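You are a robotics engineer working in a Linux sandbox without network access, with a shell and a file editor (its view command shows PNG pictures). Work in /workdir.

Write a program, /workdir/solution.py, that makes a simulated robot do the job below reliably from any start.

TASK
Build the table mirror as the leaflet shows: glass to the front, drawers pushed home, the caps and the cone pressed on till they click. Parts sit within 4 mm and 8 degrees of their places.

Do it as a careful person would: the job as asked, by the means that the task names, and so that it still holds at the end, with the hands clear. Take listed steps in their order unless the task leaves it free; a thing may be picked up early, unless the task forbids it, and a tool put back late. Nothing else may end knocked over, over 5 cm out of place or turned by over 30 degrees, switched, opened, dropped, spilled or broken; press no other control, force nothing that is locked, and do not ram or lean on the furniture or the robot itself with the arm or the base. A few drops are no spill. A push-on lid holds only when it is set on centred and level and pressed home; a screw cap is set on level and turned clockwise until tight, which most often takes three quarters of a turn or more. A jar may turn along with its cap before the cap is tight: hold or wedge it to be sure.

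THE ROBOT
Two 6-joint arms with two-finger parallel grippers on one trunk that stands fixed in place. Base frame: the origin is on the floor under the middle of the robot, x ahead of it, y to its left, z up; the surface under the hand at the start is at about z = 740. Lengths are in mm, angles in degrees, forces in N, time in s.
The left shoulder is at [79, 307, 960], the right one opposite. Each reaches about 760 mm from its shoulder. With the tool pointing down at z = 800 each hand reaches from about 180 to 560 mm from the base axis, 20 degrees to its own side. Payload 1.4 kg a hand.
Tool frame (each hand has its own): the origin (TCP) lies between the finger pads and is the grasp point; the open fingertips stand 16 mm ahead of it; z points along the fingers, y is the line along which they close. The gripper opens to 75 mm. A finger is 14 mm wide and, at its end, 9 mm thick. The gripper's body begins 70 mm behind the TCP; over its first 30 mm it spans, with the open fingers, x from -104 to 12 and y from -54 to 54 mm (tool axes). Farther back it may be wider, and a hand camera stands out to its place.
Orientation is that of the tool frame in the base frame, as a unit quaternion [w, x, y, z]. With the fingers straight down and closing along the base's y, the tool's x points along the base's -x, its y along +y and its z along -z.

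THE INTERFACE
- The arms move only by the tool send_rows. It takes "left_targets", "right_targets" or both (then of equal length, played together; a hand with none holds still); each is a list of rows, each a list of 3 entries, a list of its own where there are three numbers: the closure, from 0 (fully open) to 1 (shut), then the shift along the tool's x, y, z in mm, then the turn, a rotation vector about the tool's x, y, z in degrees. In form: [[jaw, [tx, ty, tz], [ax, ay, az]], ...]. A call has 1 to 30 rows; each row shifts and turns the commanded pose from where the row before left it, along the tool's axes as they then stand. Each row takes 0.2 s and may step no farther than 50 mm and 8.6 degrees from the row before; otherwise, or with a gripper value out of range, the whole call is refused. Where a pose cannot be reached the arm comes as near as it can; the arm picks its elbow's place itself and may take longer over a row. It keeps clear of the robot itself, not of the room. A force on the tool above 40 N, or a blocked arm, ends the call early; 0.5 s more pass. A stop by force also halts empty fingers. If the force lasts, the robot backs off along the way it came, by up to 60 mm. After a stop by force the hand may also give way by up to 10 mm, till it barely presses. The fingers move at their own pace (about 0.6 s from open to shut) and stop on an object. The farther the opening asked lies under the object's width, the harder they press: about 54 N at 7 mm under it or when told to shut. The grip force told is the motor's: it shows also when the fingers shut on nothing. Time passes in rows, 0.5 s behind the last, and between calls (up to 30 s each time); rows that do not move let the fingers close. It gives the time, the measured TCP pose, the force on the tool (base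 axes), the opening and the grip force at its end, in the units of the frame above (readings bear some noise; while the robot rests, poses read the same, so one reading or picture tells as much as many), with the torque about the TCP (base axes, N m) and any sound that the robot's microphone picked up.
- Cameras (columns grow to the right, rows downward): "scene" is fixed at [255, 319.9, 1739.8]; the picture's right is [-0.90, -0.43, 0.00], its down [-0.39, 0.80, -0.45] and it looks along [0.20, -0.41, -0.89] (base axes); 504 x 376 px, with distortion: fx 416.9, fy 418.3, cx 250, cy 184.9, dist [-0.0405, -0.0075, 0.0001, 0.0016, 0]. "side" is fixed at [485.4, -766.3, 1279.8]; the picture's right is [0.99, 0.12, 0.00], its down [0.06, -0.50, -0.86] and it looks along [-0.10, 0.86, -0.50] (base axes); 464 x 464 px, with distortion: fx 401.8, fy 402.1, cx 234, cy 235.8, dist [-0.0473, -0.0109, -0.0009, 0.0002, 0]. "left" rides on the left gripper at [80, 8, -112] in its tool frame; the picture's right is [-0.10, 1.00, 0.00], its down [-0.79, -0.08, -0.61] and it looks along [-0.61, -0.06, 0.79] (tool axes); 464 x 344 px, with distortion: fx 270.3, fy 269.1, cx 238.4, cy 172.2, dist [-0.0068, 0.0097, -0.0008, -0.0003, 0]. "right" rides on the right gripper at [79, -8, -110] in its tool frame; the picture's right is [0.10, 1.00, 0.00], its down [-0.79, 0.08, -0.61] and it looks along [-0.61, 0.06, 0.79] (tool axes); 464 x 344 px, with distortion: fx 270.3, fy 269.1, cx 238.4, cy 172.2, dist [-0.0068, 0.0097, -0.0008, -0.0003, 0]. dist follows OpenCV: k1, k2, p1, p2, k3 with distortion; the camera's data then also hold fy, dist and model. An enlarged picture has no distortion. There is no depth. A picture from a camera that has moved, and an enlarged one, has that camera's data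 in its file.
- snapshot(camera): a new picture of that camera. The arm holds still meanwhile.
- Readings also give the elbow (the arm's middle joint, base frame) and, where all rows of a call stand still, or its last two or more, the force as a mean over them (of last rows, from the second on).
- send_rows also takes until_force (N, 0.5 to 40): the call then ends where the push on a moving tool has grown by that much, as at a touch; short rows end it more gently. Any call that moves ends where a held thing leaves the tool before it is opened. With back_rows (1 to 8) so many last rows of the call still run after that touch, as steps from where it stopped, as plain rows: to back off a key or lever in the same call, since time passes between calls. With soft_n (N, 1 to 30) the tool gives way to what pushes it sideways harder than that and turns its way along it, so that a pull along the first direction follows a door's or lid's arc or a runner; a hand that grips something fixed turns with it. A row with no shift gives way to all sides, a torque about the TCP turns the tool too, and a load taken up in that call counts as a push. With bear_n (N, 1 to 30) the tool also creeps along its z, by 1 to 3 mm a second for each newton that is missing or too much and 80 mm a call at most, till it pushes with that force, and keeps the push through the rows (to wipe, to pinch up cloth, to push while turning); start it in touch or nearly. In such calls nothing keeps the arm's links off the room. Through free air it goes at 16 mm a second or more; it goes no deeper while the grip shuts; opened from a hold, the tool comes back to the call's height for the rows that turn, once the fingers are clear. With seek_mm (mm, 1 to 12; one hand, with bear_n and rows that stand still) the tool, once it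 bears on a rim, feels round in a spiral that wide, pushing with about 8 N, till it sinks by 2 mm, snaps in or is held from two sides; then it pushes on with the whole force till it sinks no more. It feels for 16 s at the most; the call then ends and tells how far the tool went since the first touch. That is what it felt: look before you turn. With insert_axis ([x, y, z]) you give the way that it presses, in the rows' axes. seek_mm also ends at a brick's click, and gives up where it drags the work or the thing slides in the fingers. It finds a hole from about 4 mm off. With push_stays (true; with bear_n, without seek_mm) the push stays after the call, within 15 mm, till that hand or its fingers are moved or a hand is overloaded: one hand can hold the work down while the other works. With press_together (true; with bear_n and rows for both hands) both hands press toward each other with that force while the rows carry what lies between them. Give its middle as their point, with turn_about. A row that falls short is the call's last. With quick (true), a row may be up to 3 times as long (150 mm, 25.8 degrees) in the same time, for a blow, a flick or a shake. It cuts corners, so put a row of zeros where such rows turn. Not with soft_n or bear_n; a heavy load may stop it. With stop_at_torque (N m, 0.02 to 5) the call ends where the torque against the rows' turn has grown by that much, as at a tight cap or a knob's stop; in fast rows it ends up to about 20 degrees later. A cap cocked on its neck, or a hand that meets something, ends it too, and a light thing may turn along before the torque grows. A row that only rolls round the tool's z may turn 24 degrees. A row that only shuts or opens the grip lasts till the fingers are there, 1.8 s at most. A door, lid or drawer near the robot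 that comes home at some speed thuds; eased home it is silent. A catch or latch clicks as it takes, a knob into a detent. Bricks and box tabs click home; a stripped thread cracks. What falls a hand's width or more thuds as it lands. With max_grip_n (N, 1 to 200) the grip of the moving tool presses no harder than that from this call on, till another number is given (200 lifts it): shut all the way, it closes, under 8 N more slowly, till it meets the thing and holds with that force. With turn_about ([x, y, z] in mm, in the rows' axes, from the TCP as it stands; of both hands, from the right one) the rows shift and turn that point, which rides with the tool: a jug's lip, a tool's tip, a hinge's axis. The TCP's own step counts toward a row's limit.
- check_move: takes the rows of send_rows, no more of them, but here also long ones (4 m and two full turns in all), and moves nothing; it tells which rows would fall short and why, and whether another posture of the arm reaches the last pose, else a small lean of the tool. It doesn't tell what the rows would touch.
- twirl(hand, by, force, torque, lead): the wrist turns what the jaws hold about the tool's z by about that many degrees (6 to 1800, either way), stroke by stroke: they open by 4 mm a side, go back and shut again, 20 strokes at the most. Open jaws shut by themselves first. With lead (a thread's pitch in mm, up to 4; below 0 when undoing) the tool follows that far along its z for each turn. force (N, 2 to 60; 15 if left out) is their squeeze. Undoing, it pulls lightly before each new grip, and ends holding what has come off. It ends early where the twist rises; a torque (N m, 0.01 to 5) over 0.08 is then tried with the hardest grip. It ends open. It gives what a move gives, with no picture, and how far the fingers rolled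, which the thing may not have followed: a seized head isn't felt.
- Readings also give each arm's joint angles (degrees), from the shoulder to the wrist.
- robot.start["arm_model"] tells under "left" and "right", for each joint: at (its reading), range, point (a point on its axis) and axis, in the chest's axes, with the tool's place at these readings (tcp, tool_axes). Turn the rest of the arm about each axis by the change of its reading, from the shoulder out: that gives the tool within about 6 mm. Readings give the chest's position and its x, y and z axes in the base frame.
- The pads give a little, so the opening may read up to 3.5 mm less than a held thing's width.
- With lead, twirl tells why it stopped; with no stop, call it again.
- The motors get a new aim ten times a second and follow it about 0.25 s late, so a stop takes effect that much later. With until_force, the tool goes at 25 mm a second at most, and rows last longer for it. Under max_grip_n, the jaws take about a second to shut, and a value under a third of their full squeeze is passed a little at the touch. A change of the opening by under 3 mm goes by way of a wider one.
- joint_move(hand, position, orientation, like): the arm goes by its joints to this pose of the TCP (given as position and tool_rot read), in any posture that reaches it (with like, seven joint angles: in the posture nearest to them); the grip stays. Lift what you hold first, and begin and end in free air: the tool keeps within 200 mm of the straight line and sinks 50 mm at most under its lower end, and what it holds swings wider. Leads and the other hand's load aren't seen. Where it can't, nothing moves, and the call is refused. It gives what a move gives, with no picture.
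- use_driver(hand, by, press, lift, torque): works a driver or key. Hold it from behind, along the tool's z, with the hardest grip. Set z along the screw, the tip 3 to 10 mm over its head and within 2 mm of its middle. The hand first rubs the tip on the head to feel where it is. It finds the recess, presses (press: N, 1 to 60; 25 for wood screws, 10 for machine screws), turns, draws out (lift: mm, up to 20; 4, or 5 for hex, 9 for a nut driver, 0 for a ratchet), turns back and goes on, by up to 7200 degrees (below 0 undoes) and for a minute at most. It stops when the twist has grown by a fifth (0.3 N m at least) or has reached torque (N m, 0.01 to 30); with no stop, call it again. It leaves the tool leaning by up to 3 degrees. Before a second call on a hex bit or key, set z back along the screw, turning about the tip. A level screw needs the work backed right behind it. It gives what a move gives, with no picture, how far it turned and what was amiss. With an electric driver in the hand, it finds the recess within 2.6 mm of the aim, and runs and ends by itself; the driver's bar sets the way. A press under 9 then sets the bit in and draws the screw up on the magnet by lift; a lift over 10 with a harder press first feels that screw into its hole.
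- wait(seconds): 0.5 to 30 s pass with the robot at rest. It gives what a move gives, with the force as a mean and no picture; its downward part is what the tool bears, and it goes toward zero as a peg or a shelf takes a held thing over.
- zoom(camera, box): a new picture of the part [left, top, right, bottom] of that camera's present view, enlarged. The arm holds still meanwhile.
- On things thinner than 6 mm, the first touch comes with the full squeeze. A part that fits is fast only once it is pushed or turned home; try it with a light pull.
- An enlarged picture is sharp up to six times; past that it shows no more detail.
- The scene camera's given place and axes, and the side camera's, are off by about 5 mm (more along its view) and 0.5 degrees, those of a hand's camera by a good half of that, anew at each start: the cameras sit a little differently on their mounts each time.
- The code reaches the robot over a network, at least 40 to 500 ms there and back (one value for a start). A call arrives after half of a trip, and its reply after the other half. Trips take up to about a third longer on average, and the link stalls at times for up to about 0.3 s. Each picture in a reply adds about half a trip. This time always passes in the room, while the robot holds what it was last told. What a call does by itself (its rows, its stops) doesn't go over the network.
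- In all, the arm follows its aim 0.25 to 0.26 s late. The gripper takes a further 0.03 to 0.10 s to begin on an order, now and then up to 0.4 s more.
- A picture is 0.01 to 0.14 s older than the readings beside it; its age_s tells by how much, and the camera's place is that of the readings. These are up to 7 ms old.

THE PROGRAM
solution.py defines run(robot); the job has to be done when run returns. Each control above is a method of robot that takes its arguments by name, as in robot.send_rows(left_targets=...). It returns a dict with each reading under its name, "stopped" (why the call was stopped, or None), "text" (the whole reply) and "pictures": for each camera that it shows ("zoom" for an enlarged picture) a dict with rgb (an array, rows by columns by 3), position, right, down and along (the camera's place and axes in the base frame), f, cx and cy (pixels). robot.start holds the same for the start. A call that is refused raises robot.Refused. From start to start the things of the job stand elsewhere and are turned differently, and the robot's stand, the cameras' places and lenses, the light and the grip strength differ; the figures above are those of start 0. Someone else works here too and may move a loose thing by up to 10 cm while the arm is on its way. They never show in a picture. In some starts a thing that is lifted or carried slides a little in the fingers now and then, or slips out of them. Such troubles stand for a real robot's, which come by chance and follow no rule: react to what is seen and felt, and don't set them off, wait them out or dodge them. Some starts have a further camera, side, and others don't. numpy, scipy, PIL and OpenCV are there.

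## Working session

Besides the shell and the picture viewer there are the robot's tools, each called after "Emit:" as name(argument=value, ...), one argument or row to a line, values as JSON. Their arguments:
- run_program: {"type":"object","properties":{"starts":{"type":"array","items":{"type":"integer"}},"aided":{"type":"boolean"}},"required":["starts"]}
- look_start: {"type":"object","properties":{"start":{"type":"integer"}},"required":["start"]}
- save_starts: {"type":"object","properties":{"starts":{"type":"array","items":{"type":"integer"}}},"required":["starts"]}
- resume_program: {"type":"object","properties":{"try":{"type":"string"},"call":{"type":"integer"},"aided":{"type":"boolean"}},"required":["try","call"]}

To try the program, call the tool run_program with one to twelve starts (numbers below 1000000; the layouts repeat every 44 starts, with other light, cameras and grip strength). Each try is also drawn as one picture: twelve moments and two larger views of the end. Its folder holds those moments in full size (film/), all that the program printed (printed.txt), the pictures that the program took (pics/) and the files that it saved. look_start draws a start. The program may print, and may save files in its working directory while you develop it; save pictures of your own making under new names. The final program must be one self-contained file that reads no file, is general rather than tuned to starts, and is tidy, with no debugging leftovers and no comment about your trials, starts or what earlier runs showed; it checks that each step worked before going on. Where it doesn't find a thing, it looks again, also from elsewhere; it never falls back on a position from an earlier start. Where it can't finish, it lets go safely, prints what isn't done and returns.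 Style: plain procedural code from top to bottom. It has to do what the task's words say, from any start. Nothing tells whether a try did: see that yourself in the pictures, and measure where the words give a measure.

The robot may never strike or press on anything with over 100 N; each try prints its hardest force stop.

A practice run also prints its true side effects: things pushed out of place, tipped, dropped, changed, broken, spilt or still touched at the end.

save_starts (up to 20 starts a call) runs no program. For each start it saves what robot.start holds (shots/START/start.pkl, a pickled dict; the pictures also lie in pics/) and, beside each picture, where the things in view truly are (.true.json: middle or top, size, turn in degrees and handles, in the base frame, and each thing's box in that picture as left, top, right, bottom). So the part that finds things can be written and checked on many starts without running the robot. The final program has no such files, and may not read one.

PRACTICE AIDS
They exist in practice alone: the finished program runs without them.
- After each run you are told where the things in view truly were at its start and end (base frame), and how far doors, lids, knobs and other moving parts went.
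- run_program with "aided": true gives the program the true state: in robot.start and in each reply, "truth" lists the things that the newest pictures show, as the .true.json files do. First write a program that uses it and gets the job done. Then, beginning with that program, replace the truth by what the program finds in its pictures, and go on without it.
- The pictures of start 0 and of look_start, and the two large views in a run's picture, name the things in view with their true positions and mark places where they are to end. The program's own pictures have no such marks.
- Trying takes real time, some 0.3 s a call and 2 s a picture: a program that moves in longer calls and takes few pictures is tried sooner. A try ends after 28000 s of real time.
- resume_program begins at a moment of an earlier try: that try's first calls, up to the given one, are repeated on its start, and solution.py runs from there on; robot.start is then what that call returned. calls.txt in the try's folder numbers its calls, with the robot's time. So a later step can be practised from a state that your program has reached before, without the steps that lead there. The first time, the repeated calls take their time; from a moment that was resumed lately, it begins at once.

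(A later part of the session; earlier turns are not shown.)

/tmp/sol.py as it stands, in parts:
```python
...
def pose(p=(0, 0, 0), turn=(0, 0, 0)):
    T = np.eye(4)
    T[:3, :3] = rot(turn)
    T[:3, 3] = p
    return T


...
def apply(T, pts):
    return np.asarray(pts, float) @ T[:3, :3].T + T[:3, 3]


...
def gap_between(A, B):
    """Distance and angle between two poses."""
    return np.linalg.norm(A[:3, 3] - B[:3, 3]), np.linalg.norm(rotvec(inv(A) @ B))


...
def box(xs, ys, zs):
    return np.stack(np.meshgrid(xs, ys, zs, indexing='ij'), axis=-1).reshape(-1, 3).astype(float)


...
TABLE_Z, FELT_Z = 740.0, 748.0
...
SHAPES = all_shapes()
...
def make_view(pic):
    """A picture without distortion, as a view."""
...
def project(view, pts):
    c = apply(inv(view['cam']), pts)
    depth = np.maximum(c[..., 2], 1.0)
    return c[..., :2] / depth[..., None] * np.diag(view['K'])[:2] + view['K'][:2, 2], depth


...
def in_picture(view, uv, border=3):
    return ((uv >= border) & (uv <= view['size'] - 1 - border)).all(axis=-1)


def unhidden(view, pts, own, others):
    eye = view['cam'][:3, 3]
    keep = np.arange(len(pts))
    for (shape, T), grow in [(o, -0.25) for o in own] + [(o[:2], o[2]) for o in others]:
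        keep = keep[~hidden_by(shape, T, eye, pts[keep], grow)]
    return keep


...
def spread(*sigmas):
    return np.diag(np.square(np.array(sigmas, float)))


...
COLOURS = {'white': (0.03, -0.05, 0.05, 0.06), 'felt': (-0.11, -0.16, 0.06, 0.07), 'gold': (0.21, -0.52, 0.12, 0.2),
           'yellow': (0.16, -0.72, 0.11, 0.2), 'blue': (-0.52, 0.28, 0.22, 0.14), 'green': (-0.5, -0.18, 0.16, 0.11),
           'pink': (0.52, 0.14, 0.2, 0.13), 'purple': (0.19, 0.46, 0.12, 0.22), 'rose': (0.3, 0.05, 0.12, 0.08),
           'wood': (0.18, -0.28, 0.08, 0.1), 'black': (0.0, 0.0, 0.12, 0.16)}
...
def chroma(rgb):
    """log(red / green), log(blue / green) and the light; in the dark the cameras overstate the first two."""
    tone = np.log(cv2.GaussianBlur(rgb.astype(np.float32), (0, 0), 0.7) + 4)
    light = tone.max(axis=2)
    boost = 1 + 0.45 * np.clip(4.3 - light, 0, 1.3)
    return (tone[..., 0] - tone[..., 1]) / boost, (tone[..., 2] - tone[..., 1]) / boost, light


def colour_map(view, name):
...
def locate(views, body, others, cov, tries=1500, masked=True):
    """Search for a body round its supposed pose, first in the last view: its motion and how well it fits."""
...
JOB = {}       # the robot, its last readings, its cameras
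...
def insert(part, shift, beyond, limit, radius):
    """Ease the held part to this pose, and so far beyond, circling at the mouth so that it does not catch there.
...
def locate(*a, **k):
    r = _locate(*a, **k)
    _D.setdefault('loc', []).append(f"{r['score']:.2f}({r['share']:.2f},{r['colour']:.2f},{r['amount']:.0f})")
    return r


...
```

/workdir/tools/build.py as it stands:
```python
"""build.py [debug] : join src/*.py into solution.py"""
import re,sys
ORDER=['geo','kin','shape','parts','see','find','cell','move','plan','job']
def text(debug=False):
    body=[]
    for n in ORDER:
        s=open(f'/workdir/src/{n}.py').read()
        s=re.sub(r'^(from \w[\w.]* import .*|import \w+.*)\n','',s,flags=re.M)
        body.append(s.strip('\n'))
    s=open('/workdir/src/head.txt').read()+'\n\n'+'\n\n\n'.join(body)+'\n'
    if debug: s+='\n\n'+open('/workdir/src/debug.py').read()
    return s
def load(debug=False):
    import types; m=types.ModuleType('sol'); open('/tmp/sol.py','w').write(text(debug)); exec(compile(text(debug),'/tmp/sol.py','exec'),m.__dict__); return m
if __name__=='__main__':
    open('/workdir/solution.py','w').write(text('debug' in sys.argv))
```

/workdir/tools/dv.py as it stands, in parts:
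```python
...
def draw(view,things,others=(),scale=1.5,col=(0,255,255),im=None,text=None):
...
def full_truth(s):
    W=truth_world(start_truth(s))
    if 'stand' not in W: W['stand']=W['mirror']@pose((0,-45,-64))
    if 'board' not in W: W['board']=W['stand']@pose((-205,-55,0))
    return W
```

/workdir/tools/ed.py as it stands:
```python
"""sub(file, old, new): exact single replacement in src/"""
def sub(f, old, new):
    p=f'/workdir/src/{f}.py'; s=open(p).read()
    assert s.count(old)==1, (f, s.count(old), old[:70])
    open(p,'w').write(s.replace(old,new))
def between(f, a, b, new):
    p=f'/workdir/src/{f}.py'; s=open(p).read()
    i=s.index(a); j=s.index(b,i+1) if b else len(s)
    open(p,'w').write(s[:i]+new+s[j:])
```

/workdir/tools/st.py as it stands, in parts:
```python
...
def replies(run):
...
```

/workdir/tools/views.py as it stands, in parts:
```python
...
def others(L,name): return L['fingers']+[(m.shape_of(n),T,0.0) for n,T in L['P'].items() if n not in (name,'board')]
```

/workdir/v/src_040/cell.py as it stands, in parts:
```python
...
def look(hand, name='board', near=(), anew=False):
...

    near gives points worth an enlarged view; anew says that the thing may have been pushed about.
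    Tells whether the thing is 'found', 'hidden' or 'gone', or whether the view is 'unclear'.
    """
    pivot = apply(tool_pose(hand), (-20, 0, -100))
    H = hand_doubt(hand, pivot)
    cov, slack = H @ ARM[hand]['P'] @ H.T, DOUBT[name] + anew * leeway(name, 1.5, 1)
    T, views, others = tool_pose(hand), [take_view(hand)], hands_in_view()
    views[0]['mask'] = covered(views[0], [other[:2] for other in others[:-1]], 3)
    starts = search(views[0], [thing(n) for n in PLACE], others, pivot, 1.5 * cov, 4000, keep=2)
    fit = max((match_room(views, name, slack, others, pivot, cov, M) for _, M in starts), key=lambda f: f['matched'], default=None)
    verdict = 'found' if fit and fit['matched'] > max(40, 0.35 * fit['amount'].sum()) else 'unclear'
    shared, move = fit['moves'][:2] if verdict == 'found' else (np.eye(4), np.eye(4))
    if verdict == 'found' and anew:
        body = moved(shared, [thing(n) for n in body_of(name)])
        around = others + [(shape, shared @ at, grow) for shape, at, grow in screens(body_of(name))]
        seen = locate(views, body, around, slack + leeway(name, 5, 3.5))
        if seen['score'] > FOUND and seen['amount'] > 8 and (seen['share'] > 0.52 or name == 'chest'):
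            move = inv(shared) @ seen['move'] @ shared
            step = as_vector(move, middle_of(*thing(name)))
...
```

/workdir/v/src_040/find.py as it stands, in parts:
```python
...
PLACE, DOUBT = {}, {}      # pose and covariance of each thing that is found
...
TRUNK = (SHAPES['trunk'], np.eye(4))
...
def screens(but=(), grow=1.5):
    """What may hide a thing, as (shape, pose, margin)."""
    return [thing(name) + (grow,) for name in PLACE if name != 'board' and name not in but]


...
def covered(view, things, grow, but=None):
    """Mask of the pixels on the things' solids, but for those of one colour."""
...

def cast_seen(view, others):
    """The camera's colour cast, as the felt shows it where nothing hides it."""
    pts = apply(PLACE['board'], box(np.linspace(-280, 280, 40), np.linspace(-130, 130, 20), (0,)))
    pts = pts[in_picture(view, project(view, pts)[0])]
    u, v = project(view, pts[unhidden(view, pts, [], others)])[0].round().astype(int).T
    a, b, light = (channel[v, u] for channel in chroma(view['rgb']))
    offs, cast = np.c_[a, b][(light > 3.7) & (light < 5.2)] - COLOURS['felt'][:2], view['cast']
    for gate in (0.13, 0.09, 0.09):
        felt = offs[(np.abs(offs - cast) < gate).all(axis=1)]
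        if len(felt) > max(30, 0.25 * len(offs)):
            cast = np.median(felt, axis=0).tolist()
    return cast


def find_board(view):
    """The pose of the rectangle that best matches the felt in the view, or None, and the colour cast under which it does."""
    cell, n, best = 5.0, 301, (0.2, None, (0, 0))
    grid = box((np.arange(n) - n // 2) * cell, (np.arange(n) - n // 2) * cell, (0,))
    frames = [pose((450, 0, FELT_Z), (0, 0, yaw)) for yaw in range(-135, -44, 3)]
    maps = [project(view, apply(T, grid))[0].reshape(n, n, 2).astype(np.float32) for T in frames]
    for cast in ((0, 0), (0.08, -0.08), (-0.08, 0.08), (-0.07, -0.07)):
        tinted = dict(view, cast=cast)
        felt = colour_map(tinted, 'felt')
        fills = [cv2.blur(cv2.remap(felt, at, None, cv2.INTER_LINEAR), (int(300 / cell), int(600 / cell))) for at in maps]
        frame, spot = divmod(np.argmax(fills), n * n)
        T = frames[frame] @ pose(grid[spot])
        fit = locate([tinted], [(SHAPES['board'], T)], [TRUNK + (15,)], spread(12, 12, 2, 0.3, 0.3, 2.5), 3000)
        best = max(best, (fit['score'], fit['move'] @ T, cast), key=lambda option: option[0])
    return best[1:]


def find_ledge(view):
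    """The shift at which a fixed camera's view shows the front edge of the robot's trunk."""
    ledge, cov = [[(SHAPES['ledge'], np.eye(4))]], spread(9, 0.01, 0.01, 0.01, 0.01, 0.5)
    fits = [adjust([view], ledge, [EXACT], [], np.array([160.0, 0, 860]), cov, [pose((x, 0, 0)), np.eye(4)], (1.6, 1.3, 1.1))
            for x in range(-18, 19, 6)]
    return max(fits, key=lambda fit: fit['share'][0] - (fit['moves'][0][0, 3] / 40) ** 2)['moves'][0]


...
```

```bash
cd /workdir; python3 - <<'E'
import sys; sys.path.insert(0,'tools')
from ed import *
between('find','def cast_seen','def find_board','''def felt_casts(view, pts):
    """The colour casts under which the view would show felt at many of the points, the likeliest first."""
    uv = project(view, pts)[0]
    u, v = uv[in_picture(view, uv)].round().astype(int).T
    a, b, light = (channel[v, u] for channel in chroma(view['rgb']))
    offs, casts = np.c_[a, b][(light > 3.7) & (light < 5.3)] - COLOURS['felt'][:2], []
    offs = offs[(np.abs(offs) < 0.4).all(axis=1)]
    while len(offs) > 30:
        near = (np.abs(offs[::4, None] - offs) < 0.05).all(axis=2)
        casts.append(np.median(offs[near[near.sum(axis=1).argmax()]], axis=0).tolist())
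        offs = offs[(np.abs(offs - casts[-1]) > 0.08).any(axis=1)]
    return casts


def cast_seen(view, others):
    """The camera's colour cast, as the felt shows it where nothing hides it."""
    pts = apply(PLACE['board'], box(np.linspace(-280, 280, 40), np.linspace(-130, 130, 20), (0,)))
    return (felt_casts(view, pts[unhidden(view, pts, [], others)]) + [view['cast']])[0]


''')
sub('find',"    for cast in ((0, 0), (0.08, -0.08), (-0.08, 0.08), (-0.07, -0.07)):\n","    for cast in [(0, 0)] + felt_casts(view, box(range(300, 560, 10), range(-280, 281, 10), (FELT_Z,)))[:3]:\n")
sub('cell',"""    views[0]['mask'] = covered(views[0], [other[:2] for other in others[:-1]], 3)
""","""    views[0]['mask'] = covered(views[0], [other[:2] for other in others[:-1]], 3)
    if hand not in JOB['casts']:
        views[0]['cast'] = cast_seen(views[0], others + screens(grow=10))
""")
E
python3 tools/build.py debug; cat > tools/t_board.py <<'E'
import sys,os; sys.path.insert(0,'/workdir/tools')
from dv import *
import find as F
casts=[(0,0),(-.26,.13),(.22,-.2),(-.2,.23),(.15,.15),(-.15,-.12)]
S_=sorted(map(int,os.listdir('/workdir/shots')))[int(sys.argv[1])::2]
bad=0;n=0;t=time.time();E=[]
for i,s in enumerate(S_):
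    S=pickle.load(open(f'/workdir/shots/{s}/start.pkl','rb')); B=full_truth(s%44 if s%44<28 else s)['board']
    for c in (casts[0],casts[1+i%5]):
        p=dict(S['pictures']['scene']); p['rgb']=np.clip(p['rgb']*np.exp([c[0],0,c[1]]),0,255).astype(np.uint8)
        v=make_view(p); T,cast=F.find_board(v); n+=1
        d=gap_between(T,B) if T is not None else (999,999)
        if d[0]>25 or d[1]>2: bad+=1; print(s,c,np.round(d,1),np.round(cast,2)); continue
        F.PLACE['board']=T; v['cast']=cast; e=np.array(F.cast_seen(v,[F.TRUNK+(15,)]))-c
        if c==casts[0]: e0=e
        else: E.append(e-e0)
        if abs(e).max()>.14: print('cast',s,c,e)
print(n,'bad',bad,'cast err max',np.abs(E).max(axis=0),f'{(time.time()-t)/n:.1f}s')
E
export OMP_NUM_THREADS=1; timeout 550 python3 tools/t_board.py 0 & timeout 550 python3 tools/t_board.py 1; wait
```

```text
11 (0, 0) [727.1   5.8] [0.14 0.07]
23 (0.22, -0.2) [999 999] [0 0]
53 (0.15, 0.15) [999 999] [0 0]
59 (0.22, -0.2) [460.3   6.4] [ 0.29 -0.14]
cast 61 (-0.2, 0.23) [ 0.05 -0.14]
67 (-0.26, 0.13) [707.3   3.6] [0 0]
116 bad 5 cast err max [0.04 0.04] 1.1s
cast 24 (-0.2, 0.23) [0.14 0.11]
26 (0, 0) [30.1  0.1] [-0.09  0.03]
26 (0.15, 0.15) [30.   0.1] [0.06 0.18]
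104 (0, 0) [999 999] [0 0]
104 (0.22, -0.2) [999 999] [0 0]
148 (0, 0) [999 999] [0 0]
148 (0.22, -0.2) [999 999] [0 0]
116 bad 6 cast err max [0.02 0.01] 1.1s
```

```bash
cd /workdir; cat > /tmp/b.py <<'E'
import sys,os; sys.path.insert(0,'/workdir/tools')
from dv import *
import find as F
_l=F.locate
def loc(views,body,*a,**k):
    r=_l(views,body,*a,**k); print('    cast',np.round(views[0]['cast'],2),'start off',np.round(gap_between(body[0][1],B),0),'score %.2f share %.2f col %.2f amount %.0f'%(r['score'],r['share'],r['colour'],r['amount']),'end off',np.round(gap_between(r['move']@body[0][1],B),0)); return r
F.locate=loc; ims=[]
for s,c in ((11,(0,0)),(104,(0,0)),(148,(0,0)),(23,(.22,-.2)),(53,(.15,.15)),(67,(-.26,.13))):
    S=pickle.load(open(f'/workdir/shots/{s}/start.pkl','rb')); B=full_truth(s%44)['board']; print(s,c)
    p=dict(S['pictures']['scene']); p['rgb']=np.clip(p['rgb']*np.exp([c[0],0,c[1]]),0,255).astype(np.uint8)
    v=make_view(p); F.find_board(v); ims.append(draw(v,[(SHAPES['board'],B)],scale=0.9,text=str(s)))
cv2.imwrite('/workdir/v/m.png',np.vstack([np.hstack(ims[:3]),np.hstack(ims[3:])]))
E
OMP_NUM_THREADS=1 python3 /tmp/b.py
```

```text
11 (0, 0)
    cast [0 0] start off [11.  1.] score 0.51 share 0.87 col 0.41 amount 160 end off [10.  0.]
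    cast [ 0.02 -0.03] start off [11.  1.] score 0.52 share 0.87 col 0.43 amount 160 end off [10.  0.]
    cast [ 0.28 -0.09] start off [626.  20.] score 0.07 share 0.08 col 0.68 amount 150 end off [624.  20.]
    cast [0.14 0.07] start off [683.   1.] score 0.67 share 0.73 col 0.89 amount 74 end off [727.   6.]
104 (0, 0)
    cast [0 0] start off [7. 0.] score 0.12 share 0.24 col 0.31 amount 99 end off [7. 0.]
    cast [0.1  0.16] start off [753.  36.] score 0.00 share 0.00 col 0.00 amount 0 end off [753.  36.]
    cast [-0.02  0.01] start off [7. 0.] score 0.12 share 0.24 col 0.31 amount 99 end off [7. 0.]
    cast [ 0.19 -0.02] start off [880.  24.] score 0.00 share 0.00 col 0.85 amount 69 end off [880.  24.]
148 (0, 0)
    cast [0 0] start off [10.  3.] score 0.17 share 0.37 col 0.21 amount 129 end off [1. 1.]
    cast [0.12 0.23] start off [386.   0.] score 0.16 share 0.19 col 0.82 amount 151 end off [386.   1.]
    cast [-0.01  0.08] start off [17.  0.] score 0.20 share 0.37 col 0.32 amount 129 end off [1. 0.]
    cast [0.2  0.06] start off [848.  42.] score 0.07 share 0.08 col 0.83 amount 60 end off [850.  42.]
23 (0.22, -0.2)
    cast [0 0] start off [236.  36.] score 0.03 share 0.10 col 0.01 amount 113 end off [243.  38.]
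    cast [ 0.19 -0.21] start off [50. 15.] score 0.10 share 0.16 col 0.50 amount 155 end off [45. 16.]
    cast [ 0.31 -0.05] start off [366.   0.] score 0.00 share 0.00 col 0.00 amount 0 end off [366.   0.]
    cast [-0.14 -0.26] start off [532.  24.] score 0.12 share 0.34 col 0.10 amount 58 end off [537.  24.]
53 (0.15, 0.15)
    cast [0 0] start off [902.   7.] score 0.08 share 0.24 col 0.05 amount 86 end off [910.   7.]
    cast [0.12 0.2 ] start off [1057.   20.] score 0.06 share 0.11 col 0.40 amount 89 end off [1045.   21.]
    cast [0.28 0.29] start off [1080.   19.] score 0.02 share 0.02 col 1.00 amount 90 end off [1079.   19.]
    cast [-0.22  0.18] start off [536.  16.] score 0.09 share 0.24 col 0.12 amount 67 end off [548.  15.]
67 (-0.26, 0.13)
    cast [0 0] start off [704.   6.] score 0.50 share 0.55 col 0.87 amount 86 end off [707.   4.]
    cast [-0.25  0.08] start off [11.  0.] score 0.36 share 0.62 col 0.41 amount 188 end off [9. 0.]
    cast [-0.05  0.1 ] start off [679.  21.] score 0.10 share 0.10 col 0.91 amount 87 end off [677.  21.]
    cast [-0.1   0.21] start off [372.   3.] score 0.09 share 0.13 col 0.51 amount 66 end off [340.   6.]
```

View /workdir/v/m.png

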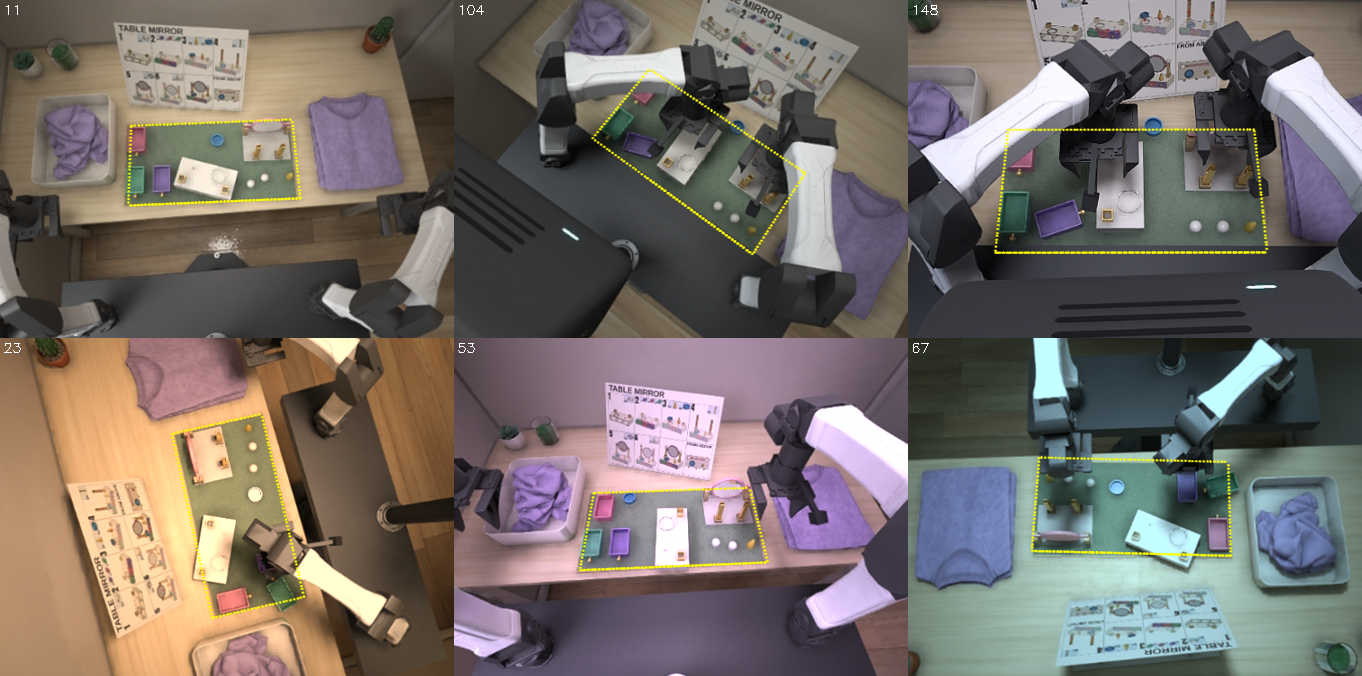

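```bash
cd /workdir; python3 - <<'E'
import sys; sys.path.insert(0,'tools')
from ed import *
between('find','def find_board','def find_ledge','''def find_board(view):
    """The pose of the rectangle in reach that best matches the felt in the view, or None, and the colour cast under which it does."""
    cell, n, best = 5.0, 221, (25, None, (0, 0))
    grid = box((np.arange(n) - n // 2) * cell, (np.arange(n) - n // 2) * cell, (0,))
    in_reach = (np.linalg.norm(grid, axis=1) < 280).reshape(n, n)
    frames = [pose((450, 0, FELT_Z), (0, 0, yaw)) for yaw in range(-135, -44, 3)]
    maps = [project(view, apply(T, grid))[0].reshape(n, n, 2).astype(np.float32) for T in frames]
    for cast in [(0, 0)] + felt_casts(view, box(range(300, 560, 10), range(-280, 281, 10), (FELT_Z,)))[:3]:
        tinted = dict(view, cast=cast)
        felt = colour_map(tinted, 'felt')
        fills = [cv2.blur(cv2.remap(felt, at, None, cv2.INTER_LINEAR), (int(300 / cell), int(600 / cell))) for at in maps]
        frame, spot = divmod(np.argmax(fills * in_reach), n * n)
        T = frames[frame] @ pose(grid[spot])
        fit = locate([tinted], [(SHAPES['board'], T)], [TRUNK + (15,)], spread(12, 12, 2, 0.3, 0.3, 2.5), 3000)
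        best = max(best, (fit['score'] * fit['amount'] * (fit['score'] > 0.2), fit['move'] @ T, cast), key=lambda option: option[0])
    return best[1:]


''')
sub('find',"(light > 3.7) & (light < 5.3)","(light > 3.7) & (light < 5.4)")
E
python3 tools/build.py debug; cat > tools/t_board.py <<'E'
"""board search in the first scene pictures of recorded runs (arms parked), under added casts"""
import sys,os; sys.path.insert(0,'/workdir/tools')
from dv import *
import find as F
casts=[(0,0),(-.26,.13),(.22,-.2),(-.2,.23),(.15,.15),(-.15,-.12)]
runs=sorted(r for r in os.listdir('/workdir/runs') if r[:3]>='027' and os.path.exists(f'/workdir/runs/{r}/replies.pkl'))[int(sys.argv[1])::2]
bad=0;n=0;t=time.time();M=[]
for i,r in enumerate(runs):
    with open(f'/workdir/runs/{r}/replies.pkl','rb') as f:
        try:
            pickle.load(f)
            while True:
                c,k,x=pickle.load(f)
                if c=='snapshot' and k['camera']=='scene': break
        except EOFError: continue
    p0=x['pictures']['scene']; rgb=cv2.imdecode(p0['rgb'],1); B=None
    for c in casts:
        p=dict(p0,rgb=np.clip(rgb*np.exp([c[0],0,c[1]]),0,255).astype(np.uint8))
        v=make_view(p); T,cast=F.find_board(v); n+=1
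        if B is None:
            B=T; s=int(r.split('start')[1])%44
            if s<28 and gap_between(T,full_truth(s)['board'])[0]>35: print('far',r)
        d=gap_between(T,B) if T is not None else (999,999)
        if d[0]>10 or d[1]>2: bad+=1; print(r,c,np.round(d,1),np.round(cast,2)); continue
        F.PLACE['board']=T; v['cast']=cast; e=np.array(F.cast_seen(v,[F.TRUNK+(15,)]))-c
        if c==casts[0]: e0=e
        elif abs(e-e0).max()>.06: print('cast',r,c,e-e0)
print(n,'bad',bad,f'{(time.time()-t)/n:.1f}s')
E
export OMP_NUM_THREADS=1; timeout 570 python3 tools/t_board.py 0 & timeout 570 python3 tools/t_board.py 1; wait
```

```text
027_start61 (0.22, -0.2) [999 999] [0 0]
031_start61 (0.22, -0.2) [999 999] [0 0]
036_start71 (0.22, -0.2) [999 999] [0 0]
252 bad 3 1.2s
far 032_start148
032_start148 (0.22, -0.2) [369.3   7.6] [ 0.2  -0.12]
cast 032_start148 (-0.2, 0.23) [ 0.07 -0.13]
032_start148 (0.15, 0.15) [369.3   7.6] [0.13 0.22]
040_start97 (0.22, -0.2) [293.1   0.1] [ 0.34 -0.22]
252 bad 3 1.2s
```

```bash
cd /workdir; head -12 runs/032_start148/debug.txt | cut -c1-150; cat > /tmp/b.py <<'E'
import sys,os; sys.path.insert(0,'/workdir/tools')
from dv import *
import find as F
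_l=F.locate
def loc(views,body,*a,**k):
    r=_l(views,body,*a,**k); print('    cast',np.round(views[0]['cast'],2),'start off',np.round(gap_between(body[0][1],B),0),'score %.2f share %.2f col %.2f amount %.0f'%(r['score'],r['share'],r['colour'],r['amount']),'end off',np.round(gap_between(r['move']@body[0][1],B),0)); return r
F.locate=loc; ims=[]
for r,c in (('032_start148',(0,0)),('040_start97',(.22,-.2)),('036_start104',(0,0))):
    with open(f'/workdir/runs/{r}/replies.pkl','rb') as f:
        pickle.load(f)
        while True:
            cc,k,x=pickle.load(f)
            if cc=='snapshot' and k['camera']=='scene': break
    p0=x['pictures']['scene']; rgb=cv2.imdecode(p0['rgb'],1); B=full_truth(int(r.split('start')[1])%44)['board']; print(r,c)
    v=make_view(dict(p0,rgb=np.clip(rgb*np.exp([c[0],0,c[1]]),0,255).astype(np.uint8))); T,_=F.find_board(v); ims.append(draw(v,[(SHAPES['board'],T)],scale=0.9,text=r))
cv2.imwrite('/workdir/v/m.png',np.hstack(ims))
E
OMP_NUM_THREADS=1 python3 /tmp/b.py
```

```text
[1]   r 0 d0 {'seconds': 0.5} p[ 292.1 -160.9  992. ] F[ 0.3  0.  -0.1] gap 75.0 
[3] RECOVER t=2
[4]   r 0 d0 {'seconds': 1.0} p[ 292.  -160.9  992. ] F[0.6 0.1 0.4] gap 75.0 
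[4] SURVEY t=3
[5]   l 23 d[-229.8  263.3    6.4]  p[153.8 365.5 997.8] F[0.3 0.2 0.4] gap 75.0 
[6]   r 23 d[-213.  -152.2    6.2]  p[ 153.4 -365.7  996.6] F[0.6 0.  1.2] gap 75.0 
[11] SEEK chest 1 0.73(0.83,0.82,246) 0.35(0.53,0.50,246) 0.74(0.83,0.84,247) 0.44(0.50,0.82,152) 0.53(0.64,0.76,156) at [307.9  31.7 789.6] up [0. 0.
[11] SEEK green drawer 1 0.72(0.86,0.76,138) 0.56(0.83,0.54,138) 0.72(0.85,0.77,138) 0.55(0.65,0.78,136) 0.45(0.56,0.72,110) at [242.6 263.8 764.5] up
[11] SEEK pink drawer 1 0.75(0.85,0.82,124) 0.61(0.84,0.61,126) 0.76(0.87,0.82,124) 0.24(0.35,0.55,132) 0.20(0.33,0.41,128) at [390.1 263.  764.9] up 
[11] SEEK purple drawer 1 0.74(0.87,0.78,126) 0.58(0.85,0.55,132) 0.29(0.43,0.53,95) 0.28(0.42,0.52,97) 0.33(0.42,0.72,62) at [236.9 161.  765.3] up [
[11] SEEK stand 1 0.56(0.69,0.72,287) 0.18(0.27,0.54,278) 0.15(0.21,0.55,262) 0.18(0.26,0.55,256) 0.19(0.31,0.45,282) at [ 368.8 -199.5  780.3] up [ 0
[11] SEEK mirror 1 0.79(0.85,0.89,112) at [ 414.2 -199.8  811.1] up [-0. -0.  1.] t1 true [([412.0, -196.0, 812.0], 0)]
032_start148 (0, 0)
    cast [0 0] start off [10.  3.] score 0.38 share 0.75 col 0.29 amount 129 end off [4. 1.]
    cast [-0.01  0.08] start off [10.  3.] score 0.45 share 0.76 col 0.42 amount 128 end off [5. 1.]
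    cast [0.2  0.06] start off [367.  36.] score 0.04 share 0.05 col 0.66 amount 222 end off [367.  36.]
    cast [0.13 0.2 ] start off [384.   0.] score 0.32 share 0.38 col 0.77 amount 188 end off [371.   7.]
040_start97 (0.22, -0.2)
    cast [0 0] start off [89. 46.] score 0.02 share 0.06 col 0.00 amount 162 end off [87. 46.]
    cast [ 0.23 -0.27] start off [56. 14.] score 0.07 share 0.10 col 0.56 amount 160 end off [48. 16.]
    cast [ 0.   -0.25] start off [217.  43.] score 0.02 share 0.07 col 0.02 amount 170 end off [216.  44.]
    cast [ 0.34 -0.22] start off [292.   1.] score 0.31 share 0.42 col 0.64 amount 145 end off [292.   0.]
036_start104 (0, 0)
    cast [0 0] start off [7. 0.] score 0.36 share 0.61 col 0.41 amount 98 end off [7. 0.]
    cast [ 0.19 -0.02] start off [372.  39.] score 0.04 share 0.06 col 0.64 amount 170 end off [376.  40.]
    cast [-0.02  0.  ] start off [2. 0.] score 0.36 share 0.61 col 0.41 amount 99 end off [7. 0.]
    cast [0.12 0.12] start off [416.  45.] score 0.05 share 0.05 col 0.81 amount 168 end off [425.  45.]
```

View /workdir/v/m.png

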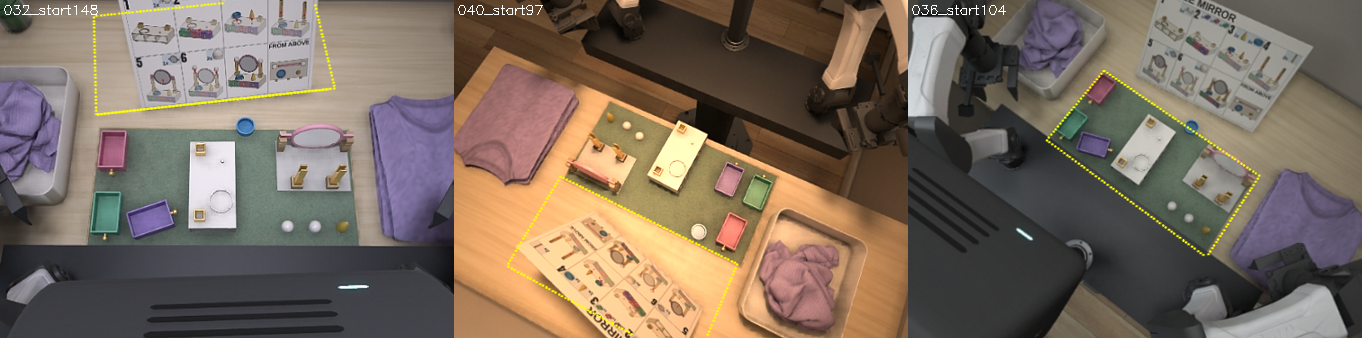

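```bash
cd /workdir; python3 - <<'E'
import sys; sys.path.insert(0,'tools')
from ed import *
sub('find',"cell, n, best = 5.0, 221, (25, None, (0, 0))","cell, n, best = 5.0, 221, (0, None, (0, 0))")
sub('find',"""        best = max(best, (fit['score'] * fit['amount'] * (fit['score'] > 0.2), fit['move'] @ T, cast), key=lambda option: option[0])
""","""        merit = fit['amount'] * (fit['share'] - 0.35) * (fit['score'] > 0.2) + 30 * fit['colour'] - 100 * np.abs(cast).max() - 12
        best = max(best, (merit, fit['move'] @ T, cast), key=lambda option: option[0])
""")
sub('find',"merit = fit['amount'] * (fit['share'] - 0.35) * (fit['score'] > 0.2) + 30 * fit['colour'] - 100 * np.abs(cast).max() - 12",
"merit = (fit['amount'] * (fit['share'] - 0.35) - 50 * np.abs(cast).max()) * fit['colour'] * (fit['score'] > 0.2)")
E
python3 tools/build.py debug; export OMP_NUM_THREADS=1; timeout 570 python3 tools/t_board.py 0 & timeout 570 python3 tools/t_board.py 1; wait; cat tools/t_survey.py
```

```text
027_start61 (0.22, -0.2) [999 999] [0 0]
031_start61 (0.22, -0.2) [999 999] [0 0]
036_start71 (0.22, -0.2) [999 999] [0 0]
252 bad 3 1.1s
040_start97 (0.22, -0.2) [999 999] [0 0]
252 bad 1 1.2s
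"""t_survey.py RUN... : first survey of recorded runs with the present sources"""
import sys,os,time; sys.path.insert(0,'/workdir/tools')
import replay, numpy as np
def patch(m):
    def calibrate(hand): raise replay.Halt('')
    m.calibrate=calibrate
for run in sys.argv[1:]:
    t=time.time()
    os.chdir('/workdir')
    if os.path.exists('/workdir/hook.py'): pass
    m,r=replay.replay('/workdir/runs/'+run,patch=patch)
    tr=r.start['truth']; m._D['last']=tr
    out=[]; errs={}
    for n in m.loose():
        if n not in m.PLACE: out.append(n+' MISSING'); continue
        mid=m.middle_of(*m.thing(n)); ts=m._truth_of(n)
        if not ts: continue
        t0=min(ts,key=lambda t:np.linalg.norm(t['centre']-mid))
        errs[n]=(mid-t0['centre'])[:2]
    c=np.median(list(errs.values()),axis=0)
    print(run,f'{time.time()-t:.0f}s',c.round(),' '.join(f"{n[:4]}:{np.linalg.norm(e-c):.0f}"+(f"t{m.tilt_of(m.PLACE[n]):.0f}" if m.tilt_of(m.PLACE[n])>2 else '') for n,e in errs.items()),*out,'mirror rel',round(m.wrap(m.yaw_of(m.PLACE['mirror'])-m.yaw_of(m.PLACE['stand']))) if 'mirror' in m.PLACE and 'stand' in m.PLACE else None,flush=True)
```

```bash
cd /workdir; python3 - <<'E'
import re,glob,numpy as np,collections
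G=collections.defaultdict(list); gone=[]
for f in sorted(glob.glob('runs/03[3-7]_*/debug.txt')+glob.glob('runs/04[01]_*/debug.txt')):
    if '177' in f or '181' in f: continue
    for l in open(f):
        x=re.match(r'\[(\d+)\] LOOK (.) (.*?) (found|gone|hidden|unclear) fix .*? m (\d+)/(\d+) ?(?:([\d.]+)\(([\d.]+),([\d.]+),(\d+)\))?',l)
        if not x: continue
        if x[4]!='found': gone.append((f[5:17],x[1],x[3],x[4],x[5],x[6],x[7],x[8],x[9],x[10])); continue
        if x[7] and x[3]!='board': G[x[3].rstrip(' 12').split()[-1]].append([float(x[i]) for i in (7,8,9)])
for k,v in G.items():
    v=np.array(v); print(k,len(v),'score',np.percentile(v[:,0],[0,1,5,50]).round(2),'share',np.percentile(v[:,1],[0,1,5,50]).round(2),'colour',np.percentile(v[:,2],[0,1,5,50]).round(2))
for g in gone: print(*g)
E
rm -rf v/src_042; cp -r src v/src_042
```

```text
dish 116 score [0.47 0.48 0.56 0.8 ] share [0.67 0.69 0.76 0.92] colour [0.46 0.52 0.57 0.81]
chest 4612 score [0.07 0.4  0.48 0.62] share [0.12 0.59 0.64 0.76] colour [0.09 0.32 0.56 0.76]
drawer 247 score [0.36 0.4  0.51 0.65] share [0.45 0.52 0.63 0.74] colour [0.37 0.54 0.7  0.83]
cone 48 score [0.62 0.64 0.71 0.79] share [0.74 0.75 0.85 0.9 ] colour [0.7  0.71 0.76 0.82]
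post 99 score [0.54 0.54 0.57 0.74] share [0.56 0.57 0.61 0.8 ] colour [0.75 0.78 0.85 0.9 ]
mirror 51 score [0.64 0.64 0.66 0.73] share [0.72 0.72 0.74 0.81] colour [0.82 0.82 0.84 0.87]
cap 93 score [0.48 0.48 0.52 0.77] share [0.53 0.57 0.62 0.86] colour [0.65 0.7  0.72 0.87]
033_start20/ 435 cap 1 gone 483 652 0.00 0.01 0.00 33
033_start21/ 535 chest hidden 261 322 0.00 0.00 0.00 0
033_start21/ 551 chest hidden 279 340 0.26 0.88 0.00 17
033_start21/ 567 chest hidden 266 322 0.18 0.58 0.00 9
033_start21/ 583 chest hidden 266 322 0.00 0.00 0.00 0
033_start21/ 599 chest hidden 266 323 0.15 0.51 0.00 7
033_start21/ 615 chest hidden 266 324 0.00 0.00 0.00 0
033_start21/ 631 chest hidden 269 324 0.00 0.00 0.00 0
033_start21/ 647 chest hidden 260 324 0.00 0.00 0.00 0
033_start21/ 663 chest hidden 265 326 0.14 0.47 0.00 8
033_start22/ 226 purple drawer unclear 132 404 None None None None
033_start27/ 440 cap 2 gone 459 567 0.02 0.05 0.00 33
035_start29/ 96 pink drawer gone 320 622 0.08 0.25 0.01 180
035_start31/ 330 post 1 gone 482 709 0.48 0.49 0.94 121
035_start31/ 361 chest unclear 0 0 0.88 0.89 0.97 68
035_start34/ 145 green drawer gone 351 576 0.06 0.19 0.00 170
036_start102 34 chest gone 173 473 0.04 0.08 0.29 306
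036_start105 51 dish hidden 733 929 0.00 0.00 0.00 0
036_start105 248 dish hidden 746 978 0.00 0.00 0.00 0
036_start98/ 389 chest unclear 34 40 0.75 0.85 0.83 98
037_start88/ 35 dish gone 635 851 0.00 0.00 0.00 80
037_start89/ 74 pink drawer gone 311 507 0.15 0.28 0.33 167
037_start94/ 35 dish gone 236 320 0.41 0.50 0.74 82
037_start95/ 353 post 1 gone 417 597 0.44 0.50 0.83 60
037_start95/ 415 chest unclear 34 41 0.88 0.92 0.95 57
037_start95/ 458 chest unclear 21 26 0.75 0.88 0.80 93
037_start95/ 617 mirror gone 218 344 0.14 0.46 0.02 67
040_start97/ 335 chest unclear 0 0 0.89 0.92 0.95 68
041_start176 45 board unclear 44 418 0.54 0.70 0.67 87
041_start176 402 cap 2 gone 413 537 0.05 0.16 0.00 35
041_start178 434 cap 2 gone 342 503 0.45 0.52 0.82 34
041_start182 35 dish gone 411 562 0.34 0.48 0.60 82
041_start182 73 chest gone 334 686 0.04 0.08 0.28 260
```

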